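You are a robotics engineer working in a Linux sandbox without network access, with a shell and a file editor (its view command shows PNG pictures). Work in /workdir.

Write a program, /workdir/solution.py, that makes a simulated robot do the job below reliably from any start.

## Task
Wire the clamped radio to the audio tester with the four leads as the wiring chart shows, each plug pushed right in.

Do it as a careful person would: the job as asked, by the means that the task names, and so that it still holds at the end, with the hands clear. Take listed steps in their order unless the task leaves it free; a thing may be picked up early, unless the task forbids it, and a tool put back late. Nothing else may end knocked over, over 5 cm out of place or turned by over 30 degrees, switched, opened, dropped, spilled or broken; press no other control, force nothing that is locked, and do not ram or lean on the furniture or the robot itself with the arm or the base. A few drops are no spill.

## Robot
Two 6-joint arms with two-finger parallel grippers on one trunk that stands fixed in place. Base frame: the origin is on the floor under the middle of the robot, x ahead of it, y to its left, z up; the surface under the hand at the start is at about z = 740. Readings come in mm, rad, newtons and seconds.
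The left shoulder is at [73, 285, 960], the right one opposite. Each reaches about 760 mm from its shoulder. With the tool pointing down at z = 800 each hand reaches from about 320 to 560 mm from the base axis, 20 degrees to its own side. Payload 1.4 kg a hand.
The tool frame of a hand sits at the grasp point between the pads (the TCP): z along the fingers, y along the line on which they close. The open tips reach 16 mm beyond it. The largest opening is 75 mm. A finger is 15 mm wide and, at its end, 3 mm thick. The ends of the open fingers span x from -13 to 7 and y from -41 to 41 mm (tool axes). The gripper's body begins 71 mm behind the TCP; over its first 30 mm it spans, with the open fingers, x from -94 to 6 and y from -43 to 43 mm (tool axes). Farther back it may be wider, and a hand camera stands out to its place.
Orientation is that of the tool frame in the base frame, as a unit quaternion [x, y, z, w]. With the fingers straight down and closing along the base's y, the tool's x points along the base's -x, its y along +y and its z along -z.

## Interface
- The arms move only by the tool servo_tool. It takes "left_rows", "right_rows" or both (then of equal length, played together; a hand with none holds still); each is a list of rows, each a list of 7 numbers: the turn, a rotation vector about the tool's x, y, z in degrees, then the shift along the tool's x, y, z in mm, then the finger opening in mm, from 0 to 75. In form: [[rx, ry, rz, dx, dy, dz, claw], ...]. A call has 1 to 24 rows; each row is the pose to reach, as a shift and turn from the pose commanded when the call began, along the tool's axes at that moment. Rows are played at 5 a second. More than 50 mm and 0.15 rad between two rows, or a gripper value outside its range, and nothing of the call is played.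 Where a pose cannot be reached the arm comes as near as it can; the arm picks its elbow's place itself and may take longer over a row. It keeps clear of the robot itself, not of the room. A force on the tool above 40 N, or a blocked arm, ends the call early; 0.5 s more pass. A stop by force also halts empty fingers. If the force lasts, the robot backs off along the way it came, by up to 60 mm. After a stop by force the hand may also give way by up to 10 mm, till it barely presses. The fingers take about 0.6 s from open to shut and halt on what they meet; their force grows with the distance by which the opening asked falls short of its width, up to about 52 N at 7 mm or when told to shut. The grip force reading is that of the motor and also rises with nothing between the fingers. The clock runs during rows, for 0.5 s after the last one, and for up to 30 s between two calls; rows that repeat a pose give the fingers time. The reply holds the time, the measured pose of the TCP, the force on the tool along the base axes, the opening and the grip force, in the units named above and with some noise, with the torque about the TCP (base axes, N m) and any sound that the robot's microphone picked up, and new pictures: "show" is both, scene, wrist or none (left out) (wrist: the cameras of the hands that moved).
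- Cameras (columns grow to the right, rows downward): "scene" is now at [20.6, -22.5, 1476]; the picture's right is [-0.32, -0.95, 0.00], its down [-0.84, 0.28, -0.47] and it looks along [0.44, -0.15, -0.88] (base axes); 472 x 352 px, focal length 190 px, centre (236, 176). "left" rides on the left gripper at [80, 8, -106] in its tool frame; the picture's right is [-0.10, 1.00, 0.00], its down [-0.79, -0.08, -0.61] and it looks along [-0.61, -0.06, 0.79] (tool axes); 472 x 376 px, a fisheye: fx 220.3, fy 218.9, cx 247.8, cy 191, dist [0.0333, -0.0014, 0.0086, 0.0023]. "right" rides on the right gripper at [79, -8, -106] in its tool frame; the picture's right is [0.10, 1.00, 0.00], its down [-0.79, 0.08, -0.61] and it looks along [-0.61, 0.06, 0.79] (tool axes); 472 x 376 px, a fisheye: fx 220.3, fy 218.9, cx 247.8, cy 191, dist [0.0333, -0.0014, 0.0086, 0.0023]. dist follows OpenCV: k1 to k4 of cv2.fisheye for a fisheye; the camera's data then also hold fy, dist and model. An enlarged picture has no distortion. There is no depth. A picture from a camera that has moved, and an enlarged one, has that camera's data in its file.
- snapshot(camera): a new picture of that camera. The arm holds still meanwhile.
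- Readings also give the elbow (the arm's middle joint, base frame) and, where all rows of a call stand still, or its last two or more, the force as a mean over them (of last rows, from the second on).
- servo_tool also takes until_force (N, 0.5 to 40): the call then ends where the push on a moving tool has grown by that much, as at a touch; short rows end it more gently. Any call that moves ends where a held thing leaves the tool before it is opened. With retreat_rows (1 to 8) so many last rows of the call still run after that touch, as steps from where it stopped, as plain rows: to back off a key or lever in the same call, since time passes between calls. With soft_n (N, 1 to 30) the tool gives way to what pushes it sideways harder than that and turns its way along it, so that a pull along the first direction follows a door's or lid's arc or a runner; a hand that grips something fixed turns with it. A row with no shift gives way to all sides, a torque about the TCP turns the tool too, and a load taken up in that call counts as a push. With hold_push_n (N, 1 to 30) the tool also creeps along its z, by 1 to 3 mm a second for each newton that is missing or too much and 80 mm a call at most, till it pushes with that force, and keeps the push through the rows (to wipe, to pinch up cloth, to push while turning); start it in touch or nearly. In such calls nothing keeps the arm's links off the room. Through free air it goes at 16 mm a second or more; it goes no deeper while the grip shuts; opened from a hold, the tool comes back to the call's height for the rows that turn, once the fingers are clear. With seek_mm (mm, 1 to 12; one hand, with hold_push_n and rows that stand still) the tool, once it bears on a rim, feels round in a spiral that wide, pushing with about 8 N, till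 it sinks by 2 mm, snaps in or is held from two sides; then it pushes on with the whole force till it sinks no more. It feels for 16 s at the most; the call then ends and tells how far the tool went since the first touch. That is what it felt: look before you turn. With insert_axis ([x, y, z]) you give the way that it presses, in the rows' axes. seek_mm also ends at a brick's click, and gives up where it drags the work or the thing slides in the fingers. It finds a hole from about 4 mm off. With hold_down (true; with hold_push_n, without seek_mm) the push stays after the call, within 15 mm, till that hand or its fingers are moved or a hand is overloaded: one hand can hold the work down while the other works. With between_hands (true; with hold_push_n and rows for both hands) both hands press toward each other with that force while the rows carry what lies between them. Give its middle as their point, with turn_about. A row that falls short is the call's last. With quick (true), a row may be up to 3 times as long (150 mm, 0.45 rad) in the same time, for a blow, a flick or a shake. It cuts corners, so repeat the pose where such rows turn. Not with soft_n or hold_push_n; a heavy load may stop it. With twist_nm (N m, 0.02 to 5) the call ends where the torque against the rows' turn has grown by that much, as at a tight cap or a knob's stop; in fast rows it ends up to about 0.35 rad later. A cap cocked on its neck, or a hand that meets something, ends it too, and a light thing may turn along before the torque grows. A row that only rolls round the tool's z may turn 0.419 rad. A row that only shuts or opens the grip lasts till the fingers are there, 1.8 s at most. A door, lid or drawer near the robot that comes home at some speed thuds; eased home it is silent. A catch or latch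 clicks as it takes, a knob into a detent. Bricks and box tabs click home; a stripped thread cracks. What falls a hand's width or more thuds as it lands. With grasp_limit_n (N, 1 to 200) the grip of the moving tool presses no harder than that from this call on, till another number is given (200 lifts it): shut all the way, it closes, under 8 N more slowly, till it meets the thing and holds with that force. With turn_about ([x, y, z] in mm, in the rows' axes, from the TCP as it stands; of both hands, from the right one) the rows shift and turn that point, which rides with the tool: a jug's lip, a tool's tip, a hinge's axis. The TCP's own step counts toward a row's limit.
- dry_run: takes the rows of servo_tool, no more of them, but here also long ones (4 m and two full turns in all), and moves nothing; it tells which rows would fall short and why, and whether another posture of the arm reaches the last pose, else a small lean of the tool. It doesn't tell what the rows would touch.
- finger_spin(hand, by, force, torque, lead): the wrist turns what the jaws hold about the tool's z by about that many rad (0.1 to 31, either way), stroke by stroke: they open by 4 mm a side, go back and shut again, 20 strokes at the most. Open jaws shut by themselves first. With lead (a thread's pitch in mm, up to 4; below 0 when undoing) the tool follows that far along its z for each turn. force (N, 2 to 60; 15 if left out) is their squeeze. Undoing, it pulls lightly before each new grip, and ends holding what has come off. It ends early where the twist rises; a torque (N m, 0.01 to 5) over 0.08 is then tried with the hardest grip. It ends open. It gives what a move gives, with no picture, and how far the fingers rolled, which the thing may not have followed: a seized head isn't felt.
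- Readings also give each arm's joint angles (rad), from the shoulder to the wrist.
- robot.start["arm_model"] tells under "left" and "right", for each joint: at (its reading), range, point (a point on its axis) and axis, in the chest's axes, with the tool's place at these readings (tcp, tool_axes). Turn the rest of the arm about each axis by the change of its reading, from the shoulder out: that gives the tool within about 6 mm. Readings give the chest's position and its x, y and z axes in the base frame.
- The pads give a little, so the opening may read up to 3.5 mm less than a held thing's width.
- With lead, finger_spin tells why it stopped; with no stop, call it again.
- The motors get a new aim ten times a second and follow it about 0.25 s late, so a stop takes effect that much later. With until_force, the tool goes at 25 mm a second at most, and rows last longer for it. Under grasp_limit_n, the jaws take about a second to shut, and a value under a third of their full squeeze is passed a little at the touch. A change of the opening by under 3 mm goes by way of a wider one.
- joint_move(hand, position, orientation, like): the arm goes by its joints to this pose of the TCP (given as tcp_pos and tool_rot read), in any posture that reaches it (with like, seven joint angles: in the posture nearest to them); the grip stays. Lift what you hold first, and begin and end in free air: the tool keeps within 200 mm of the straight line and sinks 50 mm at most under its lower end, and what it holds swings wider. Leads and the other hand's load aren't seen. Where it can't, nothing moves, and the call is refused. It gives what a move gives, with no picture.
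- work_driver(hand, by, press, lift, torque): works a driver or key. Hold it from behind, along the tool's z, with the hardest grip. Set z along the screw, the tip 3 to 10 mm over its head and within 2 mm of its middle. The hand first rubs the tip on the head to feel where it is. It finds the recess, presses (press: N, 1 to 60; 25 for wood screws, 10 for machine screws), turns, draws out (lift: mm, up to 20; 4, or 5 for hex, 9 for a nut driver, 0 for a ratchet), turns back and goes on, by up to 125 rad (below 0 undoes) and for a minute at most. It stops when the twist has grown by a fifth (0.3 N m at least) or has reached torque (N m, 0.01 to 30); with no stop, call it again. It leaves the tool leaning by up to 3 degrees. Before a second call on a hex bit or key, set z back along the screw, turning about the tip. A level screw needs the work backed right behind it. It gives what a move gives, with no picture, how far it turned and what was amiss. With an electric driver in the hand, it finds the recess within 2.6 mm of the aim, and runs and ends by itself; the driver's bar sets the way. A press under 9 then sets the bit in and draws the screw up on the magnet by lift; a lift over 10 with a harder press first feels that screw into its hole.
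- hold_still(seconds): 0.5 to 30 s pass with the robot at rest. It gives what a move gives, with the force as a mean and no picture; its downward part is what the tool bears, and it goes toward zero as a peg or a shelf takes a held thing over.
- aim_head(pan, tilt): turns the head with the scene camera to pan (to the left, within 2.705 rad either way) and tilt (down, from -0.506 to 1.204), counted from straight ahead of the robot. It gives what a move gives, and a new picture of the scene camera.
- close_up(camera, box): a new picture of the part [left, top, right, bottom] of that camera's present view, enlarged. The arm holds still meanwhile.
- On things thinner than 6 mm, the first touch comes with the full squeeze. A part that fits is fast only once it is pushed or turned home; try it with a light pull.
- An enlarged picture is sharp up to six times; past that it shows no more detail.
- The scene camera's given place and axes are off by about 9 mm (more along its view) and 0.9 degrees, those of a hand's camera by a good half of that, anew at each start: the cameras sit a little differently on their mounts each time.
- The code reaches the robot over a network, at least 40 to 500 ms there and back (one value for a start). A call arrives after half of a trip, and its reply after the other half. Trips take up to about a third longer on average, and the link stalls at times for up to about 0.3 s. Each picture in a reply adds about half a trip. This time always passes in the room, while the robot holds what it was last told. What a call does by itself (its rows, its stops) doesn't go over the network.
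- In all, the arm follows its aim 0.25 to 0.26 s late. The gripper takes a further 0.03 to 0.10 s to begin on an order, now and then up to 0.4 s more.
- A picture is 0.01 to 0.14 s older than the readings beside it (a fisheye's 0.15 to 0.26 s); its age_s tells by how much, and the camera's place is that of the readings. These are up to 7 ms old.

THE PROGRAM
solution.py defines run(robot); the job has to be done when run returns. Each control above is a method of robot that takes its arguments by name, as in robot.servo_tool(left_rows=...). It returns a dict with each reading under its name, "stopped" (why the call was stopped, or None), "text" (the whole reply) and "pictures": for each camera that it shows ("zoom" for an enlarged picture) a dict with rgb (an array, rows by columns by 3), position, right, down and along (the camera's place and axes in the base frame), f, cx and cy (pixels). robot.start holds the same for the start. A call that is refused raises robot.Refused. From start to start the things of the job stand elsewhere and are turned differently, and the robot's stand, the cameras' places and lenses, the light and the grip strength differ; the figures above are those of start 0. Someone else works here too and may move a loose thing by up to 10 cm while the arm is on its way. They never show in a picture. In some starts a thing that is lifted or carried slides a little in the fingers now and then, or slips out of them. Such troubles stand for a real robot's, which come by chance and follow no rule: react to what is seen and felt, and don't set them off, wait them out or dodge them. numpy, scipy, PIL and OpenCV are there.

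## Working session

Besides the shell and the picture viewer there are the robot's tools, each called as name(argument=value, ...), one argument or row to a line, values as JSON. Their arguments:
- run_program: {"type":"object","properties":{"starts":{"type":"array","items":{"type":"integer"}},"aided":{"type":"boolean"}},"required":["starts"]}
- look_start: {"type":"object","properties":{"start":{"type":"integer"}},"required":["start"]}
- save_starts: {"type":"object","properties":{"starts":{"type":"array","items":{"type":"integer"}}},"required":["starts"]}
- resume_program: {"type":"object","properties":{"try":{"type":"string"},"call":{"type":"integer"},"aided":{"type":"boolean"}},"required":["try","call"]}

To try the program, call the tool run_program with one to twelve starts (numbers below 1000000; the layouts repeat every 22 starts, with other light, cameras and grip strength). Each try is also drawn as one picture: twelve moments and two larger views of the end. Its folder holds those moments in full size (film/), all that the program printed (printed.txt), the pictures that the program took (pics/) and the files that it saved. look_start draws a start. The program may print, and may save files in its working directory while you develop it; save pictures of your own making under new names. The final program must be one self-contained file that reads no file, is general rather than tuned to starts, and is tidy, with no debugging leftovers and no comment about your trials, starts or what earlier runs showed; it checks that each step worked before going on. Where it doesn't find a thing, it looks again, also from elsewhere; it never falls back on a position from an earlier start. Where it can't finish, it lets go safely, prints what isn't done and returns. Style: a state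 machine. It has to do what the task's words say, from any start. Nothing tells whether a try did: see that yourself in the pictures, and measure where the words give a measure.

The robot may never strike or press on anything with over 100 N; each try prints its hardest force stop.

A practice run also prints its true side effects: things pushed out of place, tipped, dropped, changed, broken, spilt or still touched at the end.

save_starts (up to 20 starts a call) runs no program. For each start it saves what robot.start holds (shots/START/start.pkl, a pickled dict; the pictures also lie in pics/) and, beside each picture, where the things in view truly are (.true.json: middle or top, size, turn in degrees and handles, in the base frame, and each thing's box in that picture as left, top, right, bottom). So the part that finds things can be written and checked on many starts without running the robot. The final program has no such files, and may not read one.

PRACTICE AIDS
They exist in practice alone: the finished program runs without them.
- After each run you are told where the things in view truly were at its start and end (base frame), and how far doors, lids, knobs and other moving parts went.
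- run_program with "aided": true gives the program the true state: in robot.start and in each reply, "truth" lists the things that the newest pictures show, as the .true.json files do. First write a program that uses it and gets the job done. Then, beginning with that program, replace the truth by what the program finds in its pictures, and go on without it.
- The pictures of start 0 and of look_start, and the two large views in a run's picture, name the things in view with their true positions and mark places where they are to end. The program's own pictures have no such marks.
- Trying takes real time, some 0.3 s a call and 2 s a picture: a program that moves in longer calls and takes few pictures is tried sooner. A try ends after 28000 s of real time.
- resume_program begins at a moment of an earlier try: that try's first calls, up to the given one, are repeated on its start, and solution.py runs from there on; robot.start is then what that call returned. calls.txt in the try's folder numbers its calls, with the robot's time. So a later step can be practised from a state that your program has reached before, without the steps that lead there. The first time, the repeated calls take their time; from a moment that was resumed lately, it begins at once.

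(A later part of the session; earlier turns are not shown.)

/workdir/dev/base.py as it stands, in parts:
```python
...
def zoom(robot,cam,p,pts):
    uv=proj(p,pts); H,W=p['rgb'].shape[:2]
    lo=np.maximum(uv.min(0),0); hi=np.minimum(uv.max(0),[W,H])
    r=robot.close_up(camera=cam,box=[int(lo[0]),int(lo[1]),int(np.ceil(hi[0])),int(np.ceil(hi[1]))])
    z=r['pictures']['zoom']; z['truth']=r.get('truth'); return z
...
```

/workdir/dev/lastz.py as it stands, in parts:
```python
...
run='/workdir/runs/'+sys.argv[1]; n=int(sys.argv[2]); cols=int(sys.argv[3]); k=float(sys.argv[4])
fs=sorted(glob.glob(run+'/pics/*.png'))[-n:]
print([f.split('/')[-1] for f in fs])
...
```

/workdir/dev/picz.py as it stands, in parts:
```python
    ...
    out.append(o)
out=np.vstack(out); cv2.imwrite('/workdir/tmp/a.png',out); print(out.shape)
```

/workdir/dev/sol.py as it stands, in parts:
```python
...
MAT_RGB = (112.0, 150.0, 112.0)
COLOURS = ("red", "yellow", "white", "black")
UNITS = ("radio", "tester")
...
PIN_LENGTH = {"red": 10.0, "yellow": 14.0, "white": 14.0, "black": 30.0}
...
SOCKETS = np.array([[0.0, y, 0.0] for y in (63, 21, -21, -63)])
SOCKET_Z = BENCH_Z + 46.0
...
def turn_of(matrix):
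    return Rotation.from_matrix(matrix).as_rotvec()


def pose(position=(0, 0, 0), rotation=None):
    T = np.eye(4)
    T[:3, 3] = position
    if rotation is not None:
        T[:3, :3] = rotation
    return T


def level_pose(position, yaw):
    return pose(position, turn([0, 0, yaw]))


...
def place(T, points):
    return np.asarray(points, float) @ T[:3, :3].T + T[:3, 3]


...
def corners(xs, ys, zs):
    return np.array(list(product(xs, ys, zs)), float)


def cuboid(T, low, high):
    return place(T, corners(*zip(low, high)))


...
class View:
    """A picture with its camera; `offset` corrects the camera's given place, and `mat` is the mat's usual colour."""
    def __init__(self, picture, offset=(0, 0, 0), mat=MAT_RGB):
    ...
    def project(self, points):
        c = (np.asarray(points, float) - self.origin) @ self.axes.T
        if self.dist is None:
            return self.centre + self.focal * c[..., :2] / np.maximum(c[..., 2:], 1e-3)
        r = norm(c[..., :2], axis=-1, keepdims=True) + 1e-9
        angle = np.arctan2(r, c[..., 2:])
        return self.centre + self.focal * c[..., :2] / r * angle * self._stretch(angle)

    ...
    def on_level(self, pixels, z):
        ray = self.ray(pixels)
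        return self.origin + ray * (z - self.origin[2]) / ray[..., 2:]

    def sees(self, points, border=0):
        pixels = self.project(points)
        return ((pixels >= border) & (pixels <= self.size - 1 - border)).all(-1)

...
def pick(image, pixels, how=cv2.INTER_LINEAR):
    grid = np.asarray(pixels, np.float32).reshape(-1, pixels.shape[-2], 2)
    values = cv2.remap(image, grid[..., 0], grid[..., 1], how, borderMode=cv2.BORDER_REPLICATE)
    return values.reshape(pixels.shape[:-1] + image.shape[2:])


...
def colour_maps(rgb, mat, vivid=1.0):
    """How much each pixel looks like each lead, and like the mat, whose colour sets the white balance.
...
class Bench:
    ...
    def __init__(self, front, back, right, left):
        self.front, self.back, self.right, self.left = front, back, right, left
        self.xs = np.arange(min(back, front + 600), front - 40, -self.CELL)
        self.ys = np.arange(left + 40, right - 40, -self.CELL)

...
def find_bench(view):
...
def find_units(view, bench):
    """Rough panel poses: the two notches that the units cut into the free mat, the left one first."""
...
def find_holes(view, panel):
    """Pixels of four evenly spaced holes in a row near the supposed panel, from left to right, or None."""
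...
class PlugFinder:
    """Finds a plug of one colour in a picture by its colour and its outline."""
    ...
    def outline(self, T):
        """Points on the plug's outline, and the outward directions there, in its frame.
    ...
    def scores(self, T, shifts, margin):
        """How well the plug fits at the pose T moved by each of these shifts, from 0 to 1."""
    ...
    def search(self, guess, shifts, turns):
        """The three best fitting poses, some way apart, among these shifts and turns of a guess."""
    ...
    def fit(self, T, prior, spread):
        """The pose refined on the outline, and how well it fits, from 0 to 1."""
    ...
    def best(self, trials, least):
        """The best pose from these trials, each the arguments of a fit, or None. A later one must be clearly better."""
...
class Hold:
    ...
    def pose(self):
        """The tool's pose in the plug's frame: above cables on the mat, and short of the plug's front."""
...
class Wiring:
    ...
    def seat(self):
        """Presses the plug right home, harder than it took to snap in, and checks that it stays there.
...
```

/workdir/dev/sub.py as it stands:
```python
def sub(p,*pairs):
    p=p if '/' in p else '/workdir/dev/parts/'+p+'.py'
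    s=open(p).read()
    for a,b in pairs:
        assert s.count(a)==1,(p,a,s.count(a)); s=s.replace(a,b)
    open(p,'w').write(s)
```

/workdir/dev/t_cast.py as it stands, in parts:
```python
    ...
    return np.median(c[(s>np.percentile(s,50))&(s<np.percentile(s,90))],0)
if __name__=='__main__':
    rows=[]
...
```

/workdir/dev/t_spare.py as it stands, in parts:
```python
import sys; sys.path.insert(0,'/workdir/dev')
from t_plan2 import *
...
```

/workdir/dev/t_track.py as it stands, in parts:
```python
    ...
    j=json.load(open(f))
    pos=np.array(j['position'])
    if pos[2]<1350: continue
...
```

```bash
cd /workdir; cat > dev/t_depth.py <<'E'
import sys,glob,json,pickle,os
sys.path.insert(0,'/workdir/dev')
from sol import *
from multiprocessing import Pool
def load(f,offset=(0,0,0),mat=MAT_RGB):
    j=json.load(open(f.replace('.png','.json'))); j['rgb']=cv2.imread(f)[:,:,::-1]; return View(j,offset,mat)
def prep(run):
    fs=sorted(glob.glob(run+'/pics/*.png'),key=lambda f:int(os.path.basename(f).split('_')[0]))
    k=[i for i,f in enumerate(fs) if 'scene' in f][1]
    scene=load(fs[k]); bench=find_bench(scene); panels=[]
    for n,guess in enumerate(find_units(load(fs[k+1],mat=scene.mat),bench)):
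        view=load(fs[k+2+n],mat=scene.mat); holes=find_holes(view,guess)
        row=view.on_level(holes,SOCKET_Z)
        panels.append((level_pose(row.mean(0), np.arctan2(*(row[0] - row[3])[1::-1]) - np.pi / 2),row))
    out=[]
    turned=len([f for f in fs if 'scene' in f])>2
    for f in fs[-8:]:
        v=load(f,mat=scene.mat); best=None
        for name,(P,row) in zip(UNITS,panels):
            for s in range(4):
                T=P@pose(SOCKETS[s]-[15,0,0]); d=norm(v.project(cuboid(T,(-110,-70,-10),(40,70,10))).mean(0)-v.size/2)
                if best is None or d<best[0]: best=(d,name,s,T,row[s]-place(P,SOCKETS[s]))
        _,name,s,T,dev=best
        maps=colour_maps(v.image,v.mat,0.7); body=corners(np.arange(-12,13,4),[-4,0,4],[7])
        colour=max(COLOURS,key=lambda c:pick(maps[c].astype(np.float32),v.project(place(T,body))[None]).mean())
        out.append(dict(run=os.path.basename(run),f=f,name=name,s=s,T=T,dev=dev,colour=colour,mat=scene.mat,turned=turned))
    return out
def safe(run):
    try: return prep(run)
    except Exception as e: print(run,repr(e)); return []
if __name__=='__main__':
    runs=sorted(sum((glob.glob('/workdir/runs/%s_*'%a) for a in sys.argv[1:]),[]))
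    with Pool(8) as p: data=sum(p.map(safe,runs),[])
    pickle.dump(data,open('/workdir/tmp/depth.pkl','wb')); print(len(data), Counter((d['colour'],d['name']) for d in data), {d['run'] for d in data if d['turned']})
    print('hole dev',np.std([d['dev'] for d in data],0))
E
nproc; time python3 dev/t_depth.py 046 047 048 049 050 051 052
```

```text
2
/workdir/runs/048_start339 IndexError('list index out of range')
/workdir/runs/049_start350 IndexError('list index out of range')
/workdir/runs/046_start332 IndexError('list index out of range')
/workdir/runs/047_start332 IndexError('list index out of range')
288 Counter({('white', 'tester'): 36, ('red', 'radio'): 36, ('black', 'radio'): 36, ('red', 'tester'): 36, ('black', 'tester'): 36, ('yellow', 'tester'): 36, ('yellow', 'radio'): 36, ('white', 'radio'): 36}) {'051_start366'}
hole dev [1.94905402e-02 7.36504961e-01 4.92025153e-14]
real	0m9.618s
user	0m15.627s
sys	0m1.944s
```

```bash
cd /workdir; cat > dev/t_depth2.py <<'E'
import sys,pickle
sys.path.insert(0,'/workdir/dev')
from t_depth import *
data=pickle.load(open('/workdir/tmp/depth.pkl','rb'))
res=[]
for d in data:
    if d['turned']: continue
    v=load(d['f'],mat=d['mat']); F=PlugFinder(v,d['colour']); T=d['T']
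    shifts=corners(np.arange(-14,4,0.5),np.arange(-3,3.1,1),[0])
    sc=F.scores(T,shifts,1.2); k=sc.argmax(); X=T@pose(shifts[k])
    Y,q=F.fit(X,X,np.array([3,2,0.1,0.2,0.005,0.02]))
    D=inv(T)@Y
    res.append((d['run'],d['name'],d['colour'],shifts[k][0],sc[k],D[0,3],D[1,3],np.degrees(turn_of(D[:3,:3])[0]),q,d['f']))
for c in COLOURS:
    for n in UNITS:
        a=np.array([r[3:9] for r in res if r[1]==n and r[2]==c]); print(c,n,'search %.2f sd %.2f score %.2f min %.2f| fit %.2f sd %.2f min %.2f max %.2f q %.2f %.2f'%(a[:,0].mean(),a[:,0].std(),a[:,1].mean(),a[:,1].min(),np.median(a[:,2]),a[:,2].std(),a[:,2].min(),a[:,2].max(),a[:,5].mean(),a[:,5].min()))
for r in sorted(res,key=lambda r:r[5])[:14]: print(r[:3],np.round(r[3:9],2))
pickle.dump(res,open('/workdir/tmp/depth_res.pkl','wb'))
E
time python3 dev/t_depth2.py
```

```text
red radio search 0.07 sd 0.62 score 0.98 min 0.94| fit -0.27 sd 0.44 min -1.33 max 0.47 q 0.82 0.64
red tester search -0.49 sd 0.42 score 0.94 min 0.87| fit -0.35 sd 0.27 min -1.14 max 0.16 q 0.81 0.72
yellow radio search 0.27 sd 0.48 score 0.96 min 0.89| fit -0.38 sd 0.28 min -0.71 max 0.17 q 0.88 0.80
yellow tester search -0.17 sd 0.46 score 0.95 min 0.88| fit -0.26 sd 0.44 min -2.09 max 1.18 q 0.85 0.72
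white radio search 0.34 sd 0.31 score 0.98 min 0.95| fit -0.38 sd 0.20 min -0.76 max 0.08 q 0.91 0.84
white tester search 0.20 sd 0.36 score 0.98 min 0.93| fit -0.26 sd 0.25 min -0.83 max 0.11 q 0.90 0.80
black radio search 0.44 sd 0.82 score 0.68 min 0.62| fit 0.35 sd 0.32 min -0.22 max 1.39 q 0.58 0.50
black tester search 0.50 sd 0.81 score 0.70 min 0.65| fit 0.40 sd 0.38 min -0.29 max 1.81 q 0.56 0.47
('052_start1001', 'tester', 'yellow') [-2.    0.99 -2.09  0.47 -2.74  0.84]
('050_start357', 'radio', 'red') [-1.5   0.97 -1.33  0.55 -0.45  0.79]
('052_start1010', 'tester', 'red') [-1.    0.98 -1.14  1.07 -2.16  0.9 ]
('052_start1002', 'radio', 'red') [-1.    0.99 -0.95 -0.36 -2.81  0.8 ]
('051_start370', 'radio', 'red') [-0.5   0.99 -0.91 -1.95 -0.92  0.72]
('052_start1008', 'radio', 'red') [-0.5   0.98 -0.89  1.01 -1.16  0.84]
('051_start369', 'radio', 'red') [-0.5   0.97 -0.87  1.09 -3.12  0.92]
('051_start371', 'tester', 'red') [-0.5   0.92 -0.84 -0.3  -7.2   0.79]
('051_start371', 'tester', 'white') [ 0.    0.93 -0.83 -2.13 -6.44  0.83]
('052_start1005', 'tester', 'red') [-0.5   0.95 -0.81 -0.04 -2.76  0.83]
('052_start1008', 'tester', 'red') [-1.    0.94 -0.8   1.32 -2.1   0.76]
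('050_start362', 'radio', 'red') [-0.5   0.99 -0.79 -1.07 -0.01  0.73]
('050_start355', 'radio', 'red') [ 0.    0.97 -0.78 -1.17  2.51  0.79]
('050_start356', 'tester', 'yellow') [ 0.    0.97 -0.77 -0.02  2.12  0.89]
real	0m15.252s
user	0m13.778s
sys	0m1.644s
```

```bash
cd /workdir; cat > dev/t_detent.py <<'E'
import glob,re,numpy as np
L={"red":10,"yellow":14,"white":14,"black":30}
from collections import defaultdict
no=defaultdict(list); yes=defaultdict(list); seat=defaultdict(list)
for f in sorted(glob.glob('/workdir/runs/0[45]*/log.txt')):
    st=None; snap=False; c=None
    for l in open(f):
        m=re.search(r'JOB (\w+) ',l)
        if m: c=m.group(1)
        m=re.match(r'\s*[\d.]+ ([A-Z_]+)$',l.rstrip())
        if m:
            st=m.group(1)
            if st=='ENTER': snap=False
        if 'snap' in l: snap=True
        m=re.search(r'miss \[\s*([-\d.]+)',l)
        if m and c in L:
            d=L[c]-float(m.group(1))
            if st=='PUSH': (yes if snap else no)[c].append(d)
            if st=='SEAT': seat[c].append(d)
for c in L:
    for t,a in (('no',no),('yes',yes),('seat',seat)): print(c,t,len(a[c]),np.percentile(a[c],[1,5,25,50,75,95,99]).round(1))
E
python3 dev/t_detent.py; grep -h -B3 -A3 "pop" runs/0[45]*/log.txt | head -60 | cut -c1-150
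```

```text
Traceback (most recent call last):
  File "/workdir/dev/t_detent.py", line 21, in <module>
    for t,a in (('no',no),('yes',yes),('seat',seat)): print(c,t,len(a[c]),np.percentile(a[c],[1,5,25,50,75,95,99]).round(1))
                                                                          ~~~~~~~~~~~~~^^^^^^^^^^^^^^^^^^^^^^^^^^^
IndexError: index -1 is out of bounds for axis 0 with size 0
```

```bash
cd /workdir; sed -i "s/print(c,t,len(a\[c\]),np.percentile(a\[c\],/print(c,t,len(a[c]),np.percentile(a[c] or [0],/" dev/t_detent.py; python3 dev/t_detent.py; ls runs/*/log.txt | wc -l; grep -h -B4 -A3 "pop" runs/0[345]*/log.txt | head -50 | cut -c1-130
```

```text
red no 0 [0. 0. 0. 0. 0. 0. 0.]
red yes 48 [-3.6 -2.9 -1.9 -1.  -0.3  0.5  0.9]
red seat 49 [-3.9 -3.2 -1.9 -1.1 -0.3  0.5  0.9]
yellow no 12 [ 1.8  2.   2.6  3.8  5.6 10.5 10.8]
yellow yes 48 [-3.5 -2.3 -0.8 -0.1  0.5  1.8  2.4]
yellow seat 59 [-3.1 -2.5 -1.  -0.4  0.5  1.8  2.2]
white no 3 [0.5 0.7 1.7 2.9 3.  3.  3. ]
white yes 48 [-3.3 -1.8 -0.9 -0.5  0.3  1.1  1.8]
white seat 50 [-3.  -2.  -1.2 -0.6  0.   1.   1.4]
black no 27 [-0.5  0.7  6.7 10.1 11.2 17.  17.9]
black yes 51 [-4.8 -3.7 -2.4 -1.4 -0.7  0.8  1.9]
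black seat 66 [-4.4 -3.4 -2.2 -1.4 -0.1  1.1  3.4]
148
 634.1   [4] miss [27.8  0.1  1.8] tilt [-0.2 -0.5  0.4] true 494 61 786 yaw 0 tilt 90
 636.1   [5] miss [27.6  0.2  2. ] tilt [-0.1 -0.5  0.6] true 494 61 786 yaw 1 tilt 90
 638.7   stopped in row 4 (left hand): the arm was blocked; the commanded pose is no
 638.7   [6] miss [25.  -0.2  2.1] tilt [ 0.3 -1.2  0.7] true 491 61 786 yaw 1 tilt 90
 641.3   heard pop
 641.3   [7] sight NONE 0
 643.1   [8] sight NONE 0
 644.7   [9] sight NONE 0
```

```bash
cd /workdir; cp -r dev/parts dev/parts_052b 2>/dev/null; python3 - <<'E'
import sys; sys.path.insert(0,'dev')
from sub import sub
sub('40_plug',
('''    def __init__(self, view, colour):
        self.view, self.colour = view, colour
        maps = colour_maps(view.image, view.mat, 0.45)''',
'''    def __init__(self, view, colour):
        self.view, self.colour = view, colour
        self.long_pin = colour == "black"
        maps = colour_maps(view.image, view.mat, 0.45)'''),
('''        if self.colour == "black":
            facing''','''        if self.long_pin:
            facing'''),
('''        return self.best(((T, T, [2, 0.2, 2, 0.003, 0.006, 0.003]) for T in starts), 0.42)
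''','''        return self.best(((T, T, [2, 0.2, 2, 0.003, 0.006, 0.003]) for T in starts), 0.42)

    def in_socket(self, home):
        """How far a plug in its socket is short of the pose `home`, or None if it is not there."""
        self.long_pin = False
        shifts = corners(np.arange(-PIN_LENGTH[self.colour], 3, 0.5), range(-3, 4), [0])
        scores = self.scores(home, shifts, 1.2)
        T = home @ pose(shifts[scores.argmax()])
        T, _ = self.fit(T, T, [3, 2, 0.1, 0.2, 0.005, 0.02])
        self.score = scores.max()
        return -(inv(home) @ T)[0, 3] if scores.max() > 0.0 else None
'''))
E
bash dev/build.sh >/dev/null; cp dev/parts_052/../sol.py /tmp/sol_tmp.py; cat dev/build.sh
cat > dev/t_depth3.py <<'E'
import sys,pickle
sys.path.insert(0,'/workdir/dev')
from t_depth import *
data=pickle.load(open('/workdir/tmp/depth.pkl','rb'))
for off in [float(a) for a in sys.argv[1:]]:
  res=[]
  for d in data:
    if d['turned']: continue
    v=load(d['f'],mat=d['mat']); F=PlugFinder(v,d['colour']); o=min(off,PIN_LENGTH[d['colour']]-2)
    s=F.in_socket(d['T']@pose([o,0,0]))
    res.append((d['run'],d['name'],d['colour'],(s if s is not None else 99)-o,getattr(F,'score',0),d['f']))
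  print('off',off)
  for c in COLOURS:
    for n in UNITS:
        a=np.array([r[3:5] for r in res if r[1]==n and r[2]==c]); print(c,n,'short %.2f sd %.2f min %.2f max %.2f score %.2f min %.2f'%(np.median(a[:,0]),a[:,0].std(),a[:,0].min(),a[:,0].max(),a[:,1].mean(),a[:,1].min()))
  for r in sorted(res,key=lambda r:-r[3])[:5]+sorted(res,key=lambda r:r[3])[:3]: print(r[:3],np.round(r[3:5],2),r[5][-12:])
E
python3 dev/t_depth3.py 0
```

```text
#!/bin/bash
cd /workdir; python3 - "$@" <<'PY'
import glob,sys
src='\n'.join(open(f).read().rstrip('\n')+'\n\n' for f in sorted(glob.glob('dev/parts/*.py'))).rstrip('\n')+'\n'
open('dev/sol.py','w').write(src)
for f in sys.argv[1:]: src+='\n\n'+open(f).read()
open('solution.py','w').write(src)
PY
off 0.0
red radio short 0.27 sd 0.44 min -0.47 max 1.33 score 0.98 min 0.94
red tester short 0.35 sd 0.27 min -0.16 max 1.14 score 0.94 min 0.87
yellow radio short 0.38 sd 0.28 min -0.17 max 0.71 score 0.96 min 0.89
yellow tester short 0.26 sd 0.44 min -1.18 max 2.09 score 0.95 min 0.88
white radio short 0.38 sd 0.20 min -0.08 max 0.76 score 0.98 min 0.95
white tester short 0.26 sd 0.25 min -0.11 max 0.83 score 0.98 min 0.93
black radio short -0.25 sd 0.15 min -0.58 max 0.10 score 0.99 min 0.96
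black tester short -0.27 sd 0.22 min -0.66 max 0.29 score 1.00 min 0.99
('052_start1001', 'tester', 'yellow') [2.09 0.99] 649_zoom.png
('050_start357', 'radio', 'red') [1.33 0.97] 380_zoom.png
('052_start1010', 'tester', 'red') [1.14 0.98] 426_zoom.png
('052_start1002', 'radio', 'red') [0.95 0.99] 414_zoom.png
('051_start370', 'radio', 'red') [0.91 0.99] 367_zoom.png
('051_start371', 'tester', 'yellow') [-1.18  0.91] 366_zoom.png
('051_start363', 'tester', 'black') [-0.66  1.  ] 406_zoom.png
('051_start361', 'tester', 'black') [-0.64  1.  ] 421_zoom.png
```

```bash
cd /workdir; cat > dev/t_depth4.py <<'E'
import sys,pickle
sys.path.insert(0,'/workdir/dev')
from t_depth import *
data=pickle.load(open('/workdir/tmp/depth.pkl','rb'))
want=[('050_start357','radio','red'),('052_start1010','tester','red'),('052_start1002','radio','red'),('052_start1003','radio','red'),('052_start1001','tester','yellow'),('051_start371','tester','yellow'),('052_start1011','tester','yellow'),('052_start1011','radio','black')]
out=[]
for w in want:
    d=next(d for d in data if (d['run'],d['name'],d['colour'])==w)
    v=load(d['f'],mat=d['mat']); F=PlugFinder(v,d['colour']); s=F.in_socket(d['T'])
    c=v.project(d['T'][:3,3]); k=4
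    M=np.array([[k,0,160-k*c[0]],[0,k,200-k*c[1]]]); im=cv2.warpAffine(v.rgb,M,(320,420),flags=cv2.INTER_CUBIC)
    for u in v.project(place(d['T'],F.outline(d['T'])[0][::2])): cv2.circle(im,tuple(int(x) for x in np.round(M@np.r_[u,1])),1,(0,255,255),-1)
    cv2.putText(im,f'{w[0][-8:]} {s:.2f}',(3,14),0,0.5,(0,0,255),1); out.append(im)
cv2.imwrite('/workdir/tmp/a.png',np.vstack([np.hstack(out[:4]),np.hstack(out[4:])])[:,:,::-1])
E
python3 dev/t_depth4.py; grep -n "true" runs/050_start357/log.txt | grep -A0 " 78[56] " | tail -20 | cut -c1-120
```

```text
82: 283.8   [49] miss [-6.5 -1.1 -0.1] tilt [ 0.  -0.1 -0.2] true 467 -132 785 yaw 1 tilt 92
84: 286.6   [50] miss [ 5.  -0.8  0. ] tilt [-0.1 -0.   0. ] true 479 -131 785 yaw 1 tilt 92
87: 291.0   [51] miss [14.8 -0.1 -0.4] tilt [ 0.3  0.2 -0.1] true 489 -131 785 yaw 1 tilt 92
89: 295.5   [52] miss [15.   0.1 -0.3] tilt [ 0.4 -0.  -0.1] true 489 -131 785 yaw 1 tilt 92
--
105: 356.9   [61] miss [-6.4  1.8 -0.3] tilt [-0.1  0.   0.4] true 469 -337 785 yaw 1 tilt 92
107: 359.9   [62] miss [ 3.1 -0.4 -1.3] tilt [-0.   0.2 -0.1] true 479 -339 785 yaw 0 tilt 92
110: 364.2   [63] miss [10.8 -0.2 -0.8] tilt [-0.1 -0.9 -0. ] true 486 -339 785 yaw 0 tilt 93
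112: 368.7   [64] miss [11.1  0.7 -0.7] tilt [-0.3 -0.2 -0.1] true 486 -339 785 yaw 0 tilt 92
--
126: 428.7   [72] miss [-6.5 -1.2 -0.5] tilt [-0.1  0.9 -0.2] true 468 -48 785 yaw 0 tilt 94
--
149: 504.2   [87] miss [-6.8  2.1 -1.4] tilt [-0.1  0.   0.2] true 458 -87 786 yaw 0 tilt 90
--
152: 509.9   [89] miss [13.4 -0.1 -0.1] tilt [0.1 0.4 0. ] true 479 -89 786 yaw 0 tilt 89
155: 514.3   [90] miss [32.2  0.2  0.8] tilt [-0.3 -0.2  0.1] true 497 -89 786 yaw 0 tilt 90
157: 518.9   [91] miss [31.9 -0.3  0.8] tilt [0.2 0.4 0. ] true 497 -89 786 yaw 0 tilt 89
--
173: 579.2   [101] miss [32.   0.2  0.3] tilt [-0.6 -0.7  0. ] true 497 -423 786 yaw 1 tilt 90
175: 583.8   [102] miss [31.4 -0.5  0.3] tilt [-0.4 -0.4 -0.1] true 497 -423 786 yaw 0 tilt 90
```

View /workdir/tmp/a.png

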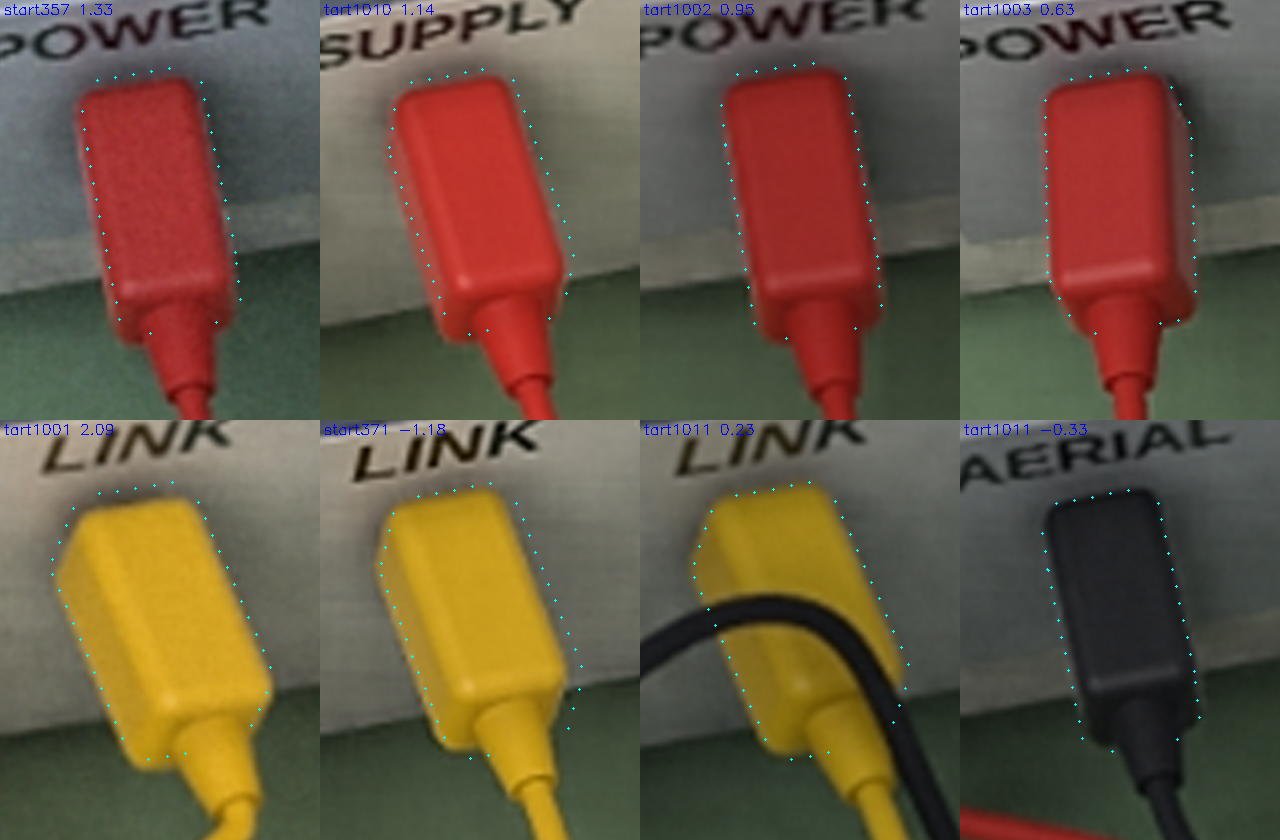

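```bash
cd /workdir; python3 dev/t_depth3.py 4 25 | grep -v "^("; cat > dev/t_depth5.py <<'E'
import sys,pickle
sys.path.insert(0,'/workdir/dev')
from t_depth import *
data=pickle.load(open('/workdir/tmp/depth.pkl','rb'))
def one(run):
    ds=[d for d in data if d['run']==run]; res=[]
    if ds[0]['turned']: return res
    for f in sorted(glob.glob(f'/workdir/runs/{run}/pics/*zoom.png'))[4:-8]:
        if json.load(open(f.replace('.png','.json')))['position'][2]<1350: continue
        v=load(f,mat=ds[0]['mat']); Fs={}
        for d in ds:
            if v.sees(cuboid(d['T'],(-55,-12,-8),(20,12,8)),10).all():
                F=Fs.setdefault(d['colour'],None) or PlugFinder(v,d['colour']); Fs[d['colour']]=F; F.long_pin=False
                shifts = corners(np.arange(-PIN_LENGTH[d['colour']], 3, 0.5), range(-3, 4), [0]); sc=F.scores(d['T'],shifts,1.2)
                res.append((run,d['name'],d['colour'],sc.max(),shifts[sc.argmax(),0],f[-12:]))
    return res
if __name__=='__main__':
    with Pool(2) as p: res=sum(p.map(one,sorted({d['run'] for d in data})),[])
    for c in COLOURS: print(c,np.histogram([r[3] for r in res if r[2]==c],np.arange(-0.1,1.11,0.1))[0])
    for r in res:
        if 0.42<r[3]<0.78: print(r[:3],np.round(r[3:5],2),r[5])
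E
time python3 dev/t_depth5.py | head -50
```

```text
off 4.0
red radio short 0.27 sd 0.44 min -0.47 max 1.33 score 0.98 min 0.94
red tester short 0.35 sd 0.27 min -0.16 max 1.14 score 0.94 min 0.87
yellow radio short 0.38 sd 0.28 min -0.17 max 0.71 score 0.96 min 0.89
yellow tester short 0.29 sd 0.44 min -1.18 max 2.09 score 0.95 min 0.88
white radio short 0.38 sd 0.20 min -0.08 max 0.76 score 0.98 min 0.95
white tester short 0.26 sd 0.25 min -0.11 max 0.83 score 0.97 min 0.93
black radio short -0.25 sd 0.15 min -0.58 max 0.10 score 0.99 min 0.96
black tester short -0.27 sd 0.22 min -0.66 max 0.29 score 1.00 min 0.99
off 25.0
red radio short 0.27 sd 0.44 min -0.47 max 1.33 score 0.98 min 0.94
red tester short 0.35 sd 0.27 min -0.16 max 1.14 score 0.94 min 0.87
yellow radio short 0.39 sd 0.28 min -0.17 max 0.71 score 0.96 min 0.89
yellow tester short 0.35 sd 0.37 min -0.08 max 2.09 score 0.95 min 0.88
white radio short 0.38 sd 0.20 min -0.08 max 0.76 score 0.98 min 0.96
white tester short 0.26 sd 0.25 min -0.11 max 0.83 score 0.98 min 0.93
black radio short -0.25 sd 0.17 min -0.62 max 0.10 score 0.99 min 0.96
black tester short -0.27 sd 0.22 min -0.66 max 0.38 score 1.00 min 0.99
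red [ 40  20  24  82  60   0   0   0   0 189 368   0]
yellow [ 14  13   9  58  42   0   0   1 221 464  53   0]
white [ 30  81  87  67  10   0   0   0   0   3 847   0]
black [  0 351 589  12  16   0   0   0   0   0 156   2]
('050_start329', 'tester', 'yellow') [0.71 0.5 ] 167_zoom.png
('050_start329', 'tester', 'yellow') [0.73 0.  ] 210_zoom.png
('050_start329', 'tester', 'yellow') [0.74 1.  ] 247_zoom.png
('050_start329', 'tester', 'yellow') [ 0.75 -2.5 ] 289_zoom.png
('050_start329', 'tester', 'yellow') [ 0.76 -2.5 ] 307_zoom.png
('050_start329', 'tester', 'yellow') [ 0.74 -3.  ] 343_zoom.png
('050_start329', 'tester', 'yellow') [0.75 0.5 ] 367_zoom.png
('050_start329', 'tester', 'yellow') [ 0.75 -2.5 ] 393_zoom.png
('050_start339', 'tester', 'yellow') [0.74 1.  ] 154_zoom.png
('050_start339', 'tester', 'yellow') [0.75 1.  ] 189_zoom.png
('050_start339', 'radio', 'yellow') [0.78 1.5 ] 227_zoom.png
('050_start339', 'tester', 'yellow') [0.74 1.  ] 228_zoom.png
('050_start339', 'radio', 'yellow') [0.78 2.  ] 264_zoom.png
('050_start339', 'tester', 'yellow') [0.74 1.  ] 265_zoom.png
('050_start339', 'radio', 'yellow') [0.78 2.  ] 298_zoom.png
('050_start339', 'tester', 'yellow') [0.77 0.5 ] 299_zoom.png
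('050_start339', 'radio', 'yellow') [0.78 2.  ] 336_zoom.png
('050_start339', 'tester', 'yellow') [0.76 0.5 ] 337_zoom.png
('050_start339', 'radio', 'yellow') [0.78 1.5 ] 360_zoom.png
('050_start339', 'tester', 'yellow') [0.76 0.5 ] 361_zoom.png
('050_start339', 'radio', 'yellow') [0.78 1.5 ] 376_zoom.png
('050_start339', 'tester', 'yellow') [0.77 0.5 ] 377_zoom.png
('050_start339', 'radio', 'yellow') [0.78 2.  ] 392_zoom.png
('050_start339', 'tester', 'yellow') [0.77 0.5 ] 393_zoom.png
('050_start339', 'radio', 'yellow') [0.78 1.5 ] 409_zoom.png
('050_start339', 'tester', 'yellow') [0.76 0.5 ] 410_zoom.png
('050_start339', 'radio', 'yellow') [0.78 2.  ] 426_zoom.png
('050_start339', 'tester', 'yellow') [0.76 0.5 ] 427_zoom.png
('050_start339', 'radio', 'yellow') [0.78 2.  ] 444_zoom.png
('050_start339', 'tester', 'yellow') [0.77 0.5 ] 445_zoom.png
('050_start339', 'tester', 'yellow') [0.77 0.5 ] 495_zoom.png
('050_start339', 'radio', 'yellow') [0.78 1.5 ] 521_zoom.png
('050_start339', 'tester', 'yellow') [0.77 0.5 ] 522_zoom.png
('050_start350', 'tester', 'yellow') [0.76 0.5 ] 114_zoom.png
('050_start350', 'tester', 'yellow') [0.74 1.  ] 152_zoom.png
('050_start350', 'tester', 'yellow') [0.75 1.  ] 228_zoom.png
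('050_start350', 'tester', 'yellow') [0.75 1.  ] 283_zoom.png
('050_start350', 'tester', 'yellow') [0.77 1.  ] 317_zoom.png
('050_start350', 'tester', 'yellow') [0.77 1.  ] 393_zoom.png
('050_start350', 'tester', 'yellow') [0.77 1.  ] 437_zoom.png
('050_start350', 'tester', 'yellow') [0.76 1.  ] 457_zoom.png
('050_start354', 'tester', 'yellow') [0.75 1.  ] 172_zoom.png
('050_start354', 'tester', 'yellow') [0.75 1.  ] 243_zoom.png
('050_start354', 'tester', 'yellow') [0.75 1.5 ] 308_zoom.png
('050_start354', 'tester', 'yellow') [0.74 1.  ] 355_zoom.png
('050_start354', 'tester', 'yellow') [0.76 0.5 ] 426_zoom.pngException ignored on flushing sys.stdout:
BrokenPipeError: [Errno 32] Broken pipe

real	1m13.350s
user	1m45.873s
sys	0m27.510s
```

```bash
cd /workdir; cat > dev/t_depth6.py <<'E'
import sys,pickle
sys.path.insert(0,'/workdir/dev')
from t_depth import *
data=pickle.load(open('/workdir/tmp/depth.pkl','rb'))
def meas(F,home):
    F.long_pin=False
    shifts = corners(np.arange(-PIN_LENGTH[F.colour], 3, 0.5), range(-3, 4), [0])
    r=[F.fit(T,T,np.array([3, 2, 0.1, 0.2, 0.005, 0.02])) for T in F.search(home,shifts,np.zeros((1,3)))]
    return [(-(inv(home)@T)[0,3],q) for T,q in r]
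def one(run):
    ds=[d for d in data if d['run']==run]; res=[]
    if ds[0]['turned']: return res
    for d in ds:
        res.append(('in',run,d['name'],d['colour'],meas(PlugFinder(load(d['f'],mat=d['mat']),d['colour']),d['T'])))
    for f in sorted(glob.glob(f'/workdir/runs/{run}/pics/*zoom.png'))[:3]:
        v=load(f,mat=ds[0]['mat'])
        for d in ds:
            if v.focal[0]>900 and v.sees(d['T'][:3,3],10).all(): res.append(('out',run,d['name'],d['colour'],meas(PlugFinder(v,d['colour']),d['T'])))
    return res
if __name__=='__main__':
    with Pool(2) as p: res=sum(p.map(one,sorted({d['run'] for d in data})),[])
    for c in COLOURS:
        a=np.array([r[4] for r in res if r[3]==c and r[0]=='in']); b=np.array([r[4] for r in res if r[3]==c and r[0]=='out'])
        k=(a[:,:,1]-[0,0.06,0.06]).argmax(1); s=a[np.arange(len(a)),k]
        print(c,'first %.2f sd %.2f [%.2f %.2f] q min %.2f | best %.2f sd %.2f [%.2f %.2f] q min %.2f | empty n %d q max %.2f'%(np.median(a[:,0,0]),a[:,0,0].std(),a[:,0,0].min(),a[:,0,0].max(),a[:,0,1].min(),np.median(s[:,0]),s[:,0].std(),s[:,0].min(),s[:,0].max(),s[:,1].min(),len(b),b[:,:,1].max()))
E
time python3 dev/t_depth6.py
```

```text
red first 0.32 sd 0.44 [-1.83 1.33] q min 0.64 | best 0.32 sd 0.44 [-1.83 1.33] q min 0.64 | empty n 70 q max 0.40
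yellow first 0.26 sd 0.39 [-1.28 2.10] q min 0.76 | best 0.26 sd 0.39 [-1.28 2.10] q min 0.76 | empty n 70 q max 0.34
white first 0.33 sd 0.23 [-0.11 0.81] q min 0.80 | best 0.33 sd 0.23 [-0.11 0.81] q min 0.80 | empty n 70 q max 0.27
black first -0.26 sd 0.20 [-0.66 0.36] q min 0.76 | best -0.25 sd 0.20 [-0.66 0.36] q min 0.76 | empty n 70 q max 0.33
real	0m33.871s
user	0m55.672s
sys	0m5.688s
```

```bash
cd /workdir; cat > dev/t_depth7.py <<'E'
import sys,pickle
sys.path.insert(0,'/workdir/dev')
from t_depth import *
data=pickle.load(open('/workdir/tmp/depth.pkl','rb'))
def meas(F,home,spread,margin,n):
    F.long_pin=False
    shifts = corners(np.arange(-PIN_LENGTH[F.colour], 3, 0.5), range(-3, 4), [0])
    T=home@pose(shifts[F.scores(home,shifts,margin).argmax()]); T0=T
    for _ in range(n): T,q=F.fit(T,T0,np.array(spread))
    return -(inv(home)@T0)[0,3],-(inv(home)@T)[0,3],q,(inv(home)@T)[1,3],*np.degrees(turn_of((inv(home)@T)[:3,:3]))
V=[([3, 2, 0.1, 0.2, 0.005, 0.02],1.2,1),([3, 2, 0.1, 0.2, 0.005, 0.02],0.8,1),([3, 2, 0.1, 0.2, 0.005, 0.02],1.2,2),([1, 2, 0.1, 0.2, 0.005, 0.04],1.0,1),([3, 2, 0.3, 0.2, 0.02, 0.04],1.0,2)]
def one(d):
    F=PlugFinder(load(d['f'],mat=d['mat']),d['colour'])
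    return [meas(F,d['T']@pose([o,0,0]),*v) for v in V for o in (0,2.2)]
if __name__=='__main__':
    ds=[d for d in data if not d['turned'] and not (d['run'].endswith('1001') and d['colour']=='yellow')]
    with Pool(2) as p: res=np.array(p.map(one,ds)).reshape(len(ds),len(V),2,-1)
    res[:,:,1,:2]-=2.2
    for i,v in enumerate(V):
        print(v)
        for c in COLOURS:
            a=res[[d['colour']==c for d in ds],i].reshape(-1,res.shape[-1])
            print('  ',c,'search %.2f sd %.2f [%.1f %.1f] fit %.2f sd %.2f [%.2f %.2f] q %.2f'%(np.median(a[:,0]),a[:,0].std(),a[:,0].min(),a[:,0].max(),np.median(a[:,1]),a[:,1].std(),a[:,1].min(),a[:,1].max(),a[:,2].min()))
    for k in np.argsort(res[:,0,:,1].min(1))[:3]: print(ds[k]['run'],ds[k]['colour'],res[k,0].round(1).tolist())
E
time python3 dev/t_depth7.py
```

```text
([3, 2, 0.1, 0.2, 0.005, 0.02], 1.2, 1)
   red search 0.30 sd 0.60 [-1.7 1.5] fit 0.31 sd 0.37 [-0.47 1.33] q 0.64
   yellow search -0.00 sd 0.47 [-1.7 0.8] fit 0.32 sd 0.29 [-1.18 0.78] q 0.72
   white search -0.20 sd 0.34 [-1.0 1.0] fit 0.35 sd 0.23 [-0.11 0.85] q 0.80
   black search -1.20 sd 0.65 [-2.2 1.0] fit -0.27 sd 0.19 [-0.67 0.30] q 0.76
([3, 2, 0.1, 0.2, 0.005, 0.02], 0.8, 1)
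   red search 0.00 sd 0.49 [-1.2 1.0] fit 0.32 sd 0.37 [-0.47 1.35] q 0.71
   yellow search -0.50 sd 0.34 [-1.2 0.3] fit 0.26 sd 0.35 [-1.46 0.78] q 0.69
   white search -0.20 sd 0.31 [-1.0 0.5] fit 0.35 sd 0.23 [-0.11 0.83] q 0.80
   black search -1.00 sd 0.44 [-1.7 0.3] fit -0.26 sd 0.20 [-0.73 0.30] q 0.76
([3, 2, 0.1, 0.2, 0.005, 0.02], 1.2, 2)
   red search 0.30 sd 0.60 [-1.7 1.5] fit 0.34 sd 0.37 [-0.52 1.32] q 0.69
   yellow search -0.00 sd 0.47 [-1.7 0.8] fit 0.32 sd 0.31 [-1.32 0.77] q 0.74
   white search -0.20 sd 0.34 [-1.0 1.0] fit 0.34 sd 0.23 [-0.12 0.86] q 0.79
   black search -1.20 sd 0.65 [-2.2 1.0] fit -0.26 sd 0.20 [-0.70 0.30] q 0.71
([1, 2, 0.1, 0.2, 0.005, 0.04], 1.0, 1)
   red search 0.00 sd 0.59 [-1.7 1.3] fit 0.31 sd 0.38 [-0.54 1.31] q 0.71
   yellow search -0.20 sd 0.42 [-1.2 0.5] fit 0.25 sd 0.37 [-1.48 0.78] q 0.73
   white search -0.20 sd 0.31 [-1.0 0.8] fit 0.34 sd 0.23 [-0.17 0.77] q 0.81
   black search -1.20 sd 0.49 [-2.0 0.0] fit -0.29 sd 0.21 [-0.80 0.28] q 0.68
([3, 2, 0.3, 0.2, 0.02, 0.04], 1.0, 2)
   red search 0.00 sd 0.59 [-1.7 1.3] fit 0.32 sd 0.38 [-0.50 1.36] q 0.67
   yellow search -0.20 sd 0.42 [-1.2 0.5] fit 0.29 sd 0.36 [-1.57 0.85] q 0.75
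   white search -0.20 sd 0.31 [-1.0 0.8] fit 0.34 sd 0.23 [-0.12 0.81] q 0.80
   black search -1.20 sd 0.49 [-2.0 0.0] fit -0.28 sd 0.21 [-0.70 0.34] q 0.74
051_start371 yellow [[-0.5, -1.2, 0.7, 1.2, -7.0, -0.0, -0.5], [0.3, 0.8, 0.7, 1.2, -7.3, -0.0, -0.6]]
052_start1000 black [[-1.0, -0.5, 0.9, 1.2, -8.7, 0.0, -0.2], [-1.2, -0.7, 0.9, 1.2, -8.6, 0.0, -0.4]]
051_start363 black [[-1.0, -0.7, 0.8, 0.2, -7.2, 0.1, -0.3], [-1.2, -0.6, 0.9, 0.2, -7.1, 0.0, 0.1]]
real	0m59.748s
user	1m53.562s
sys	0m3.160s
```

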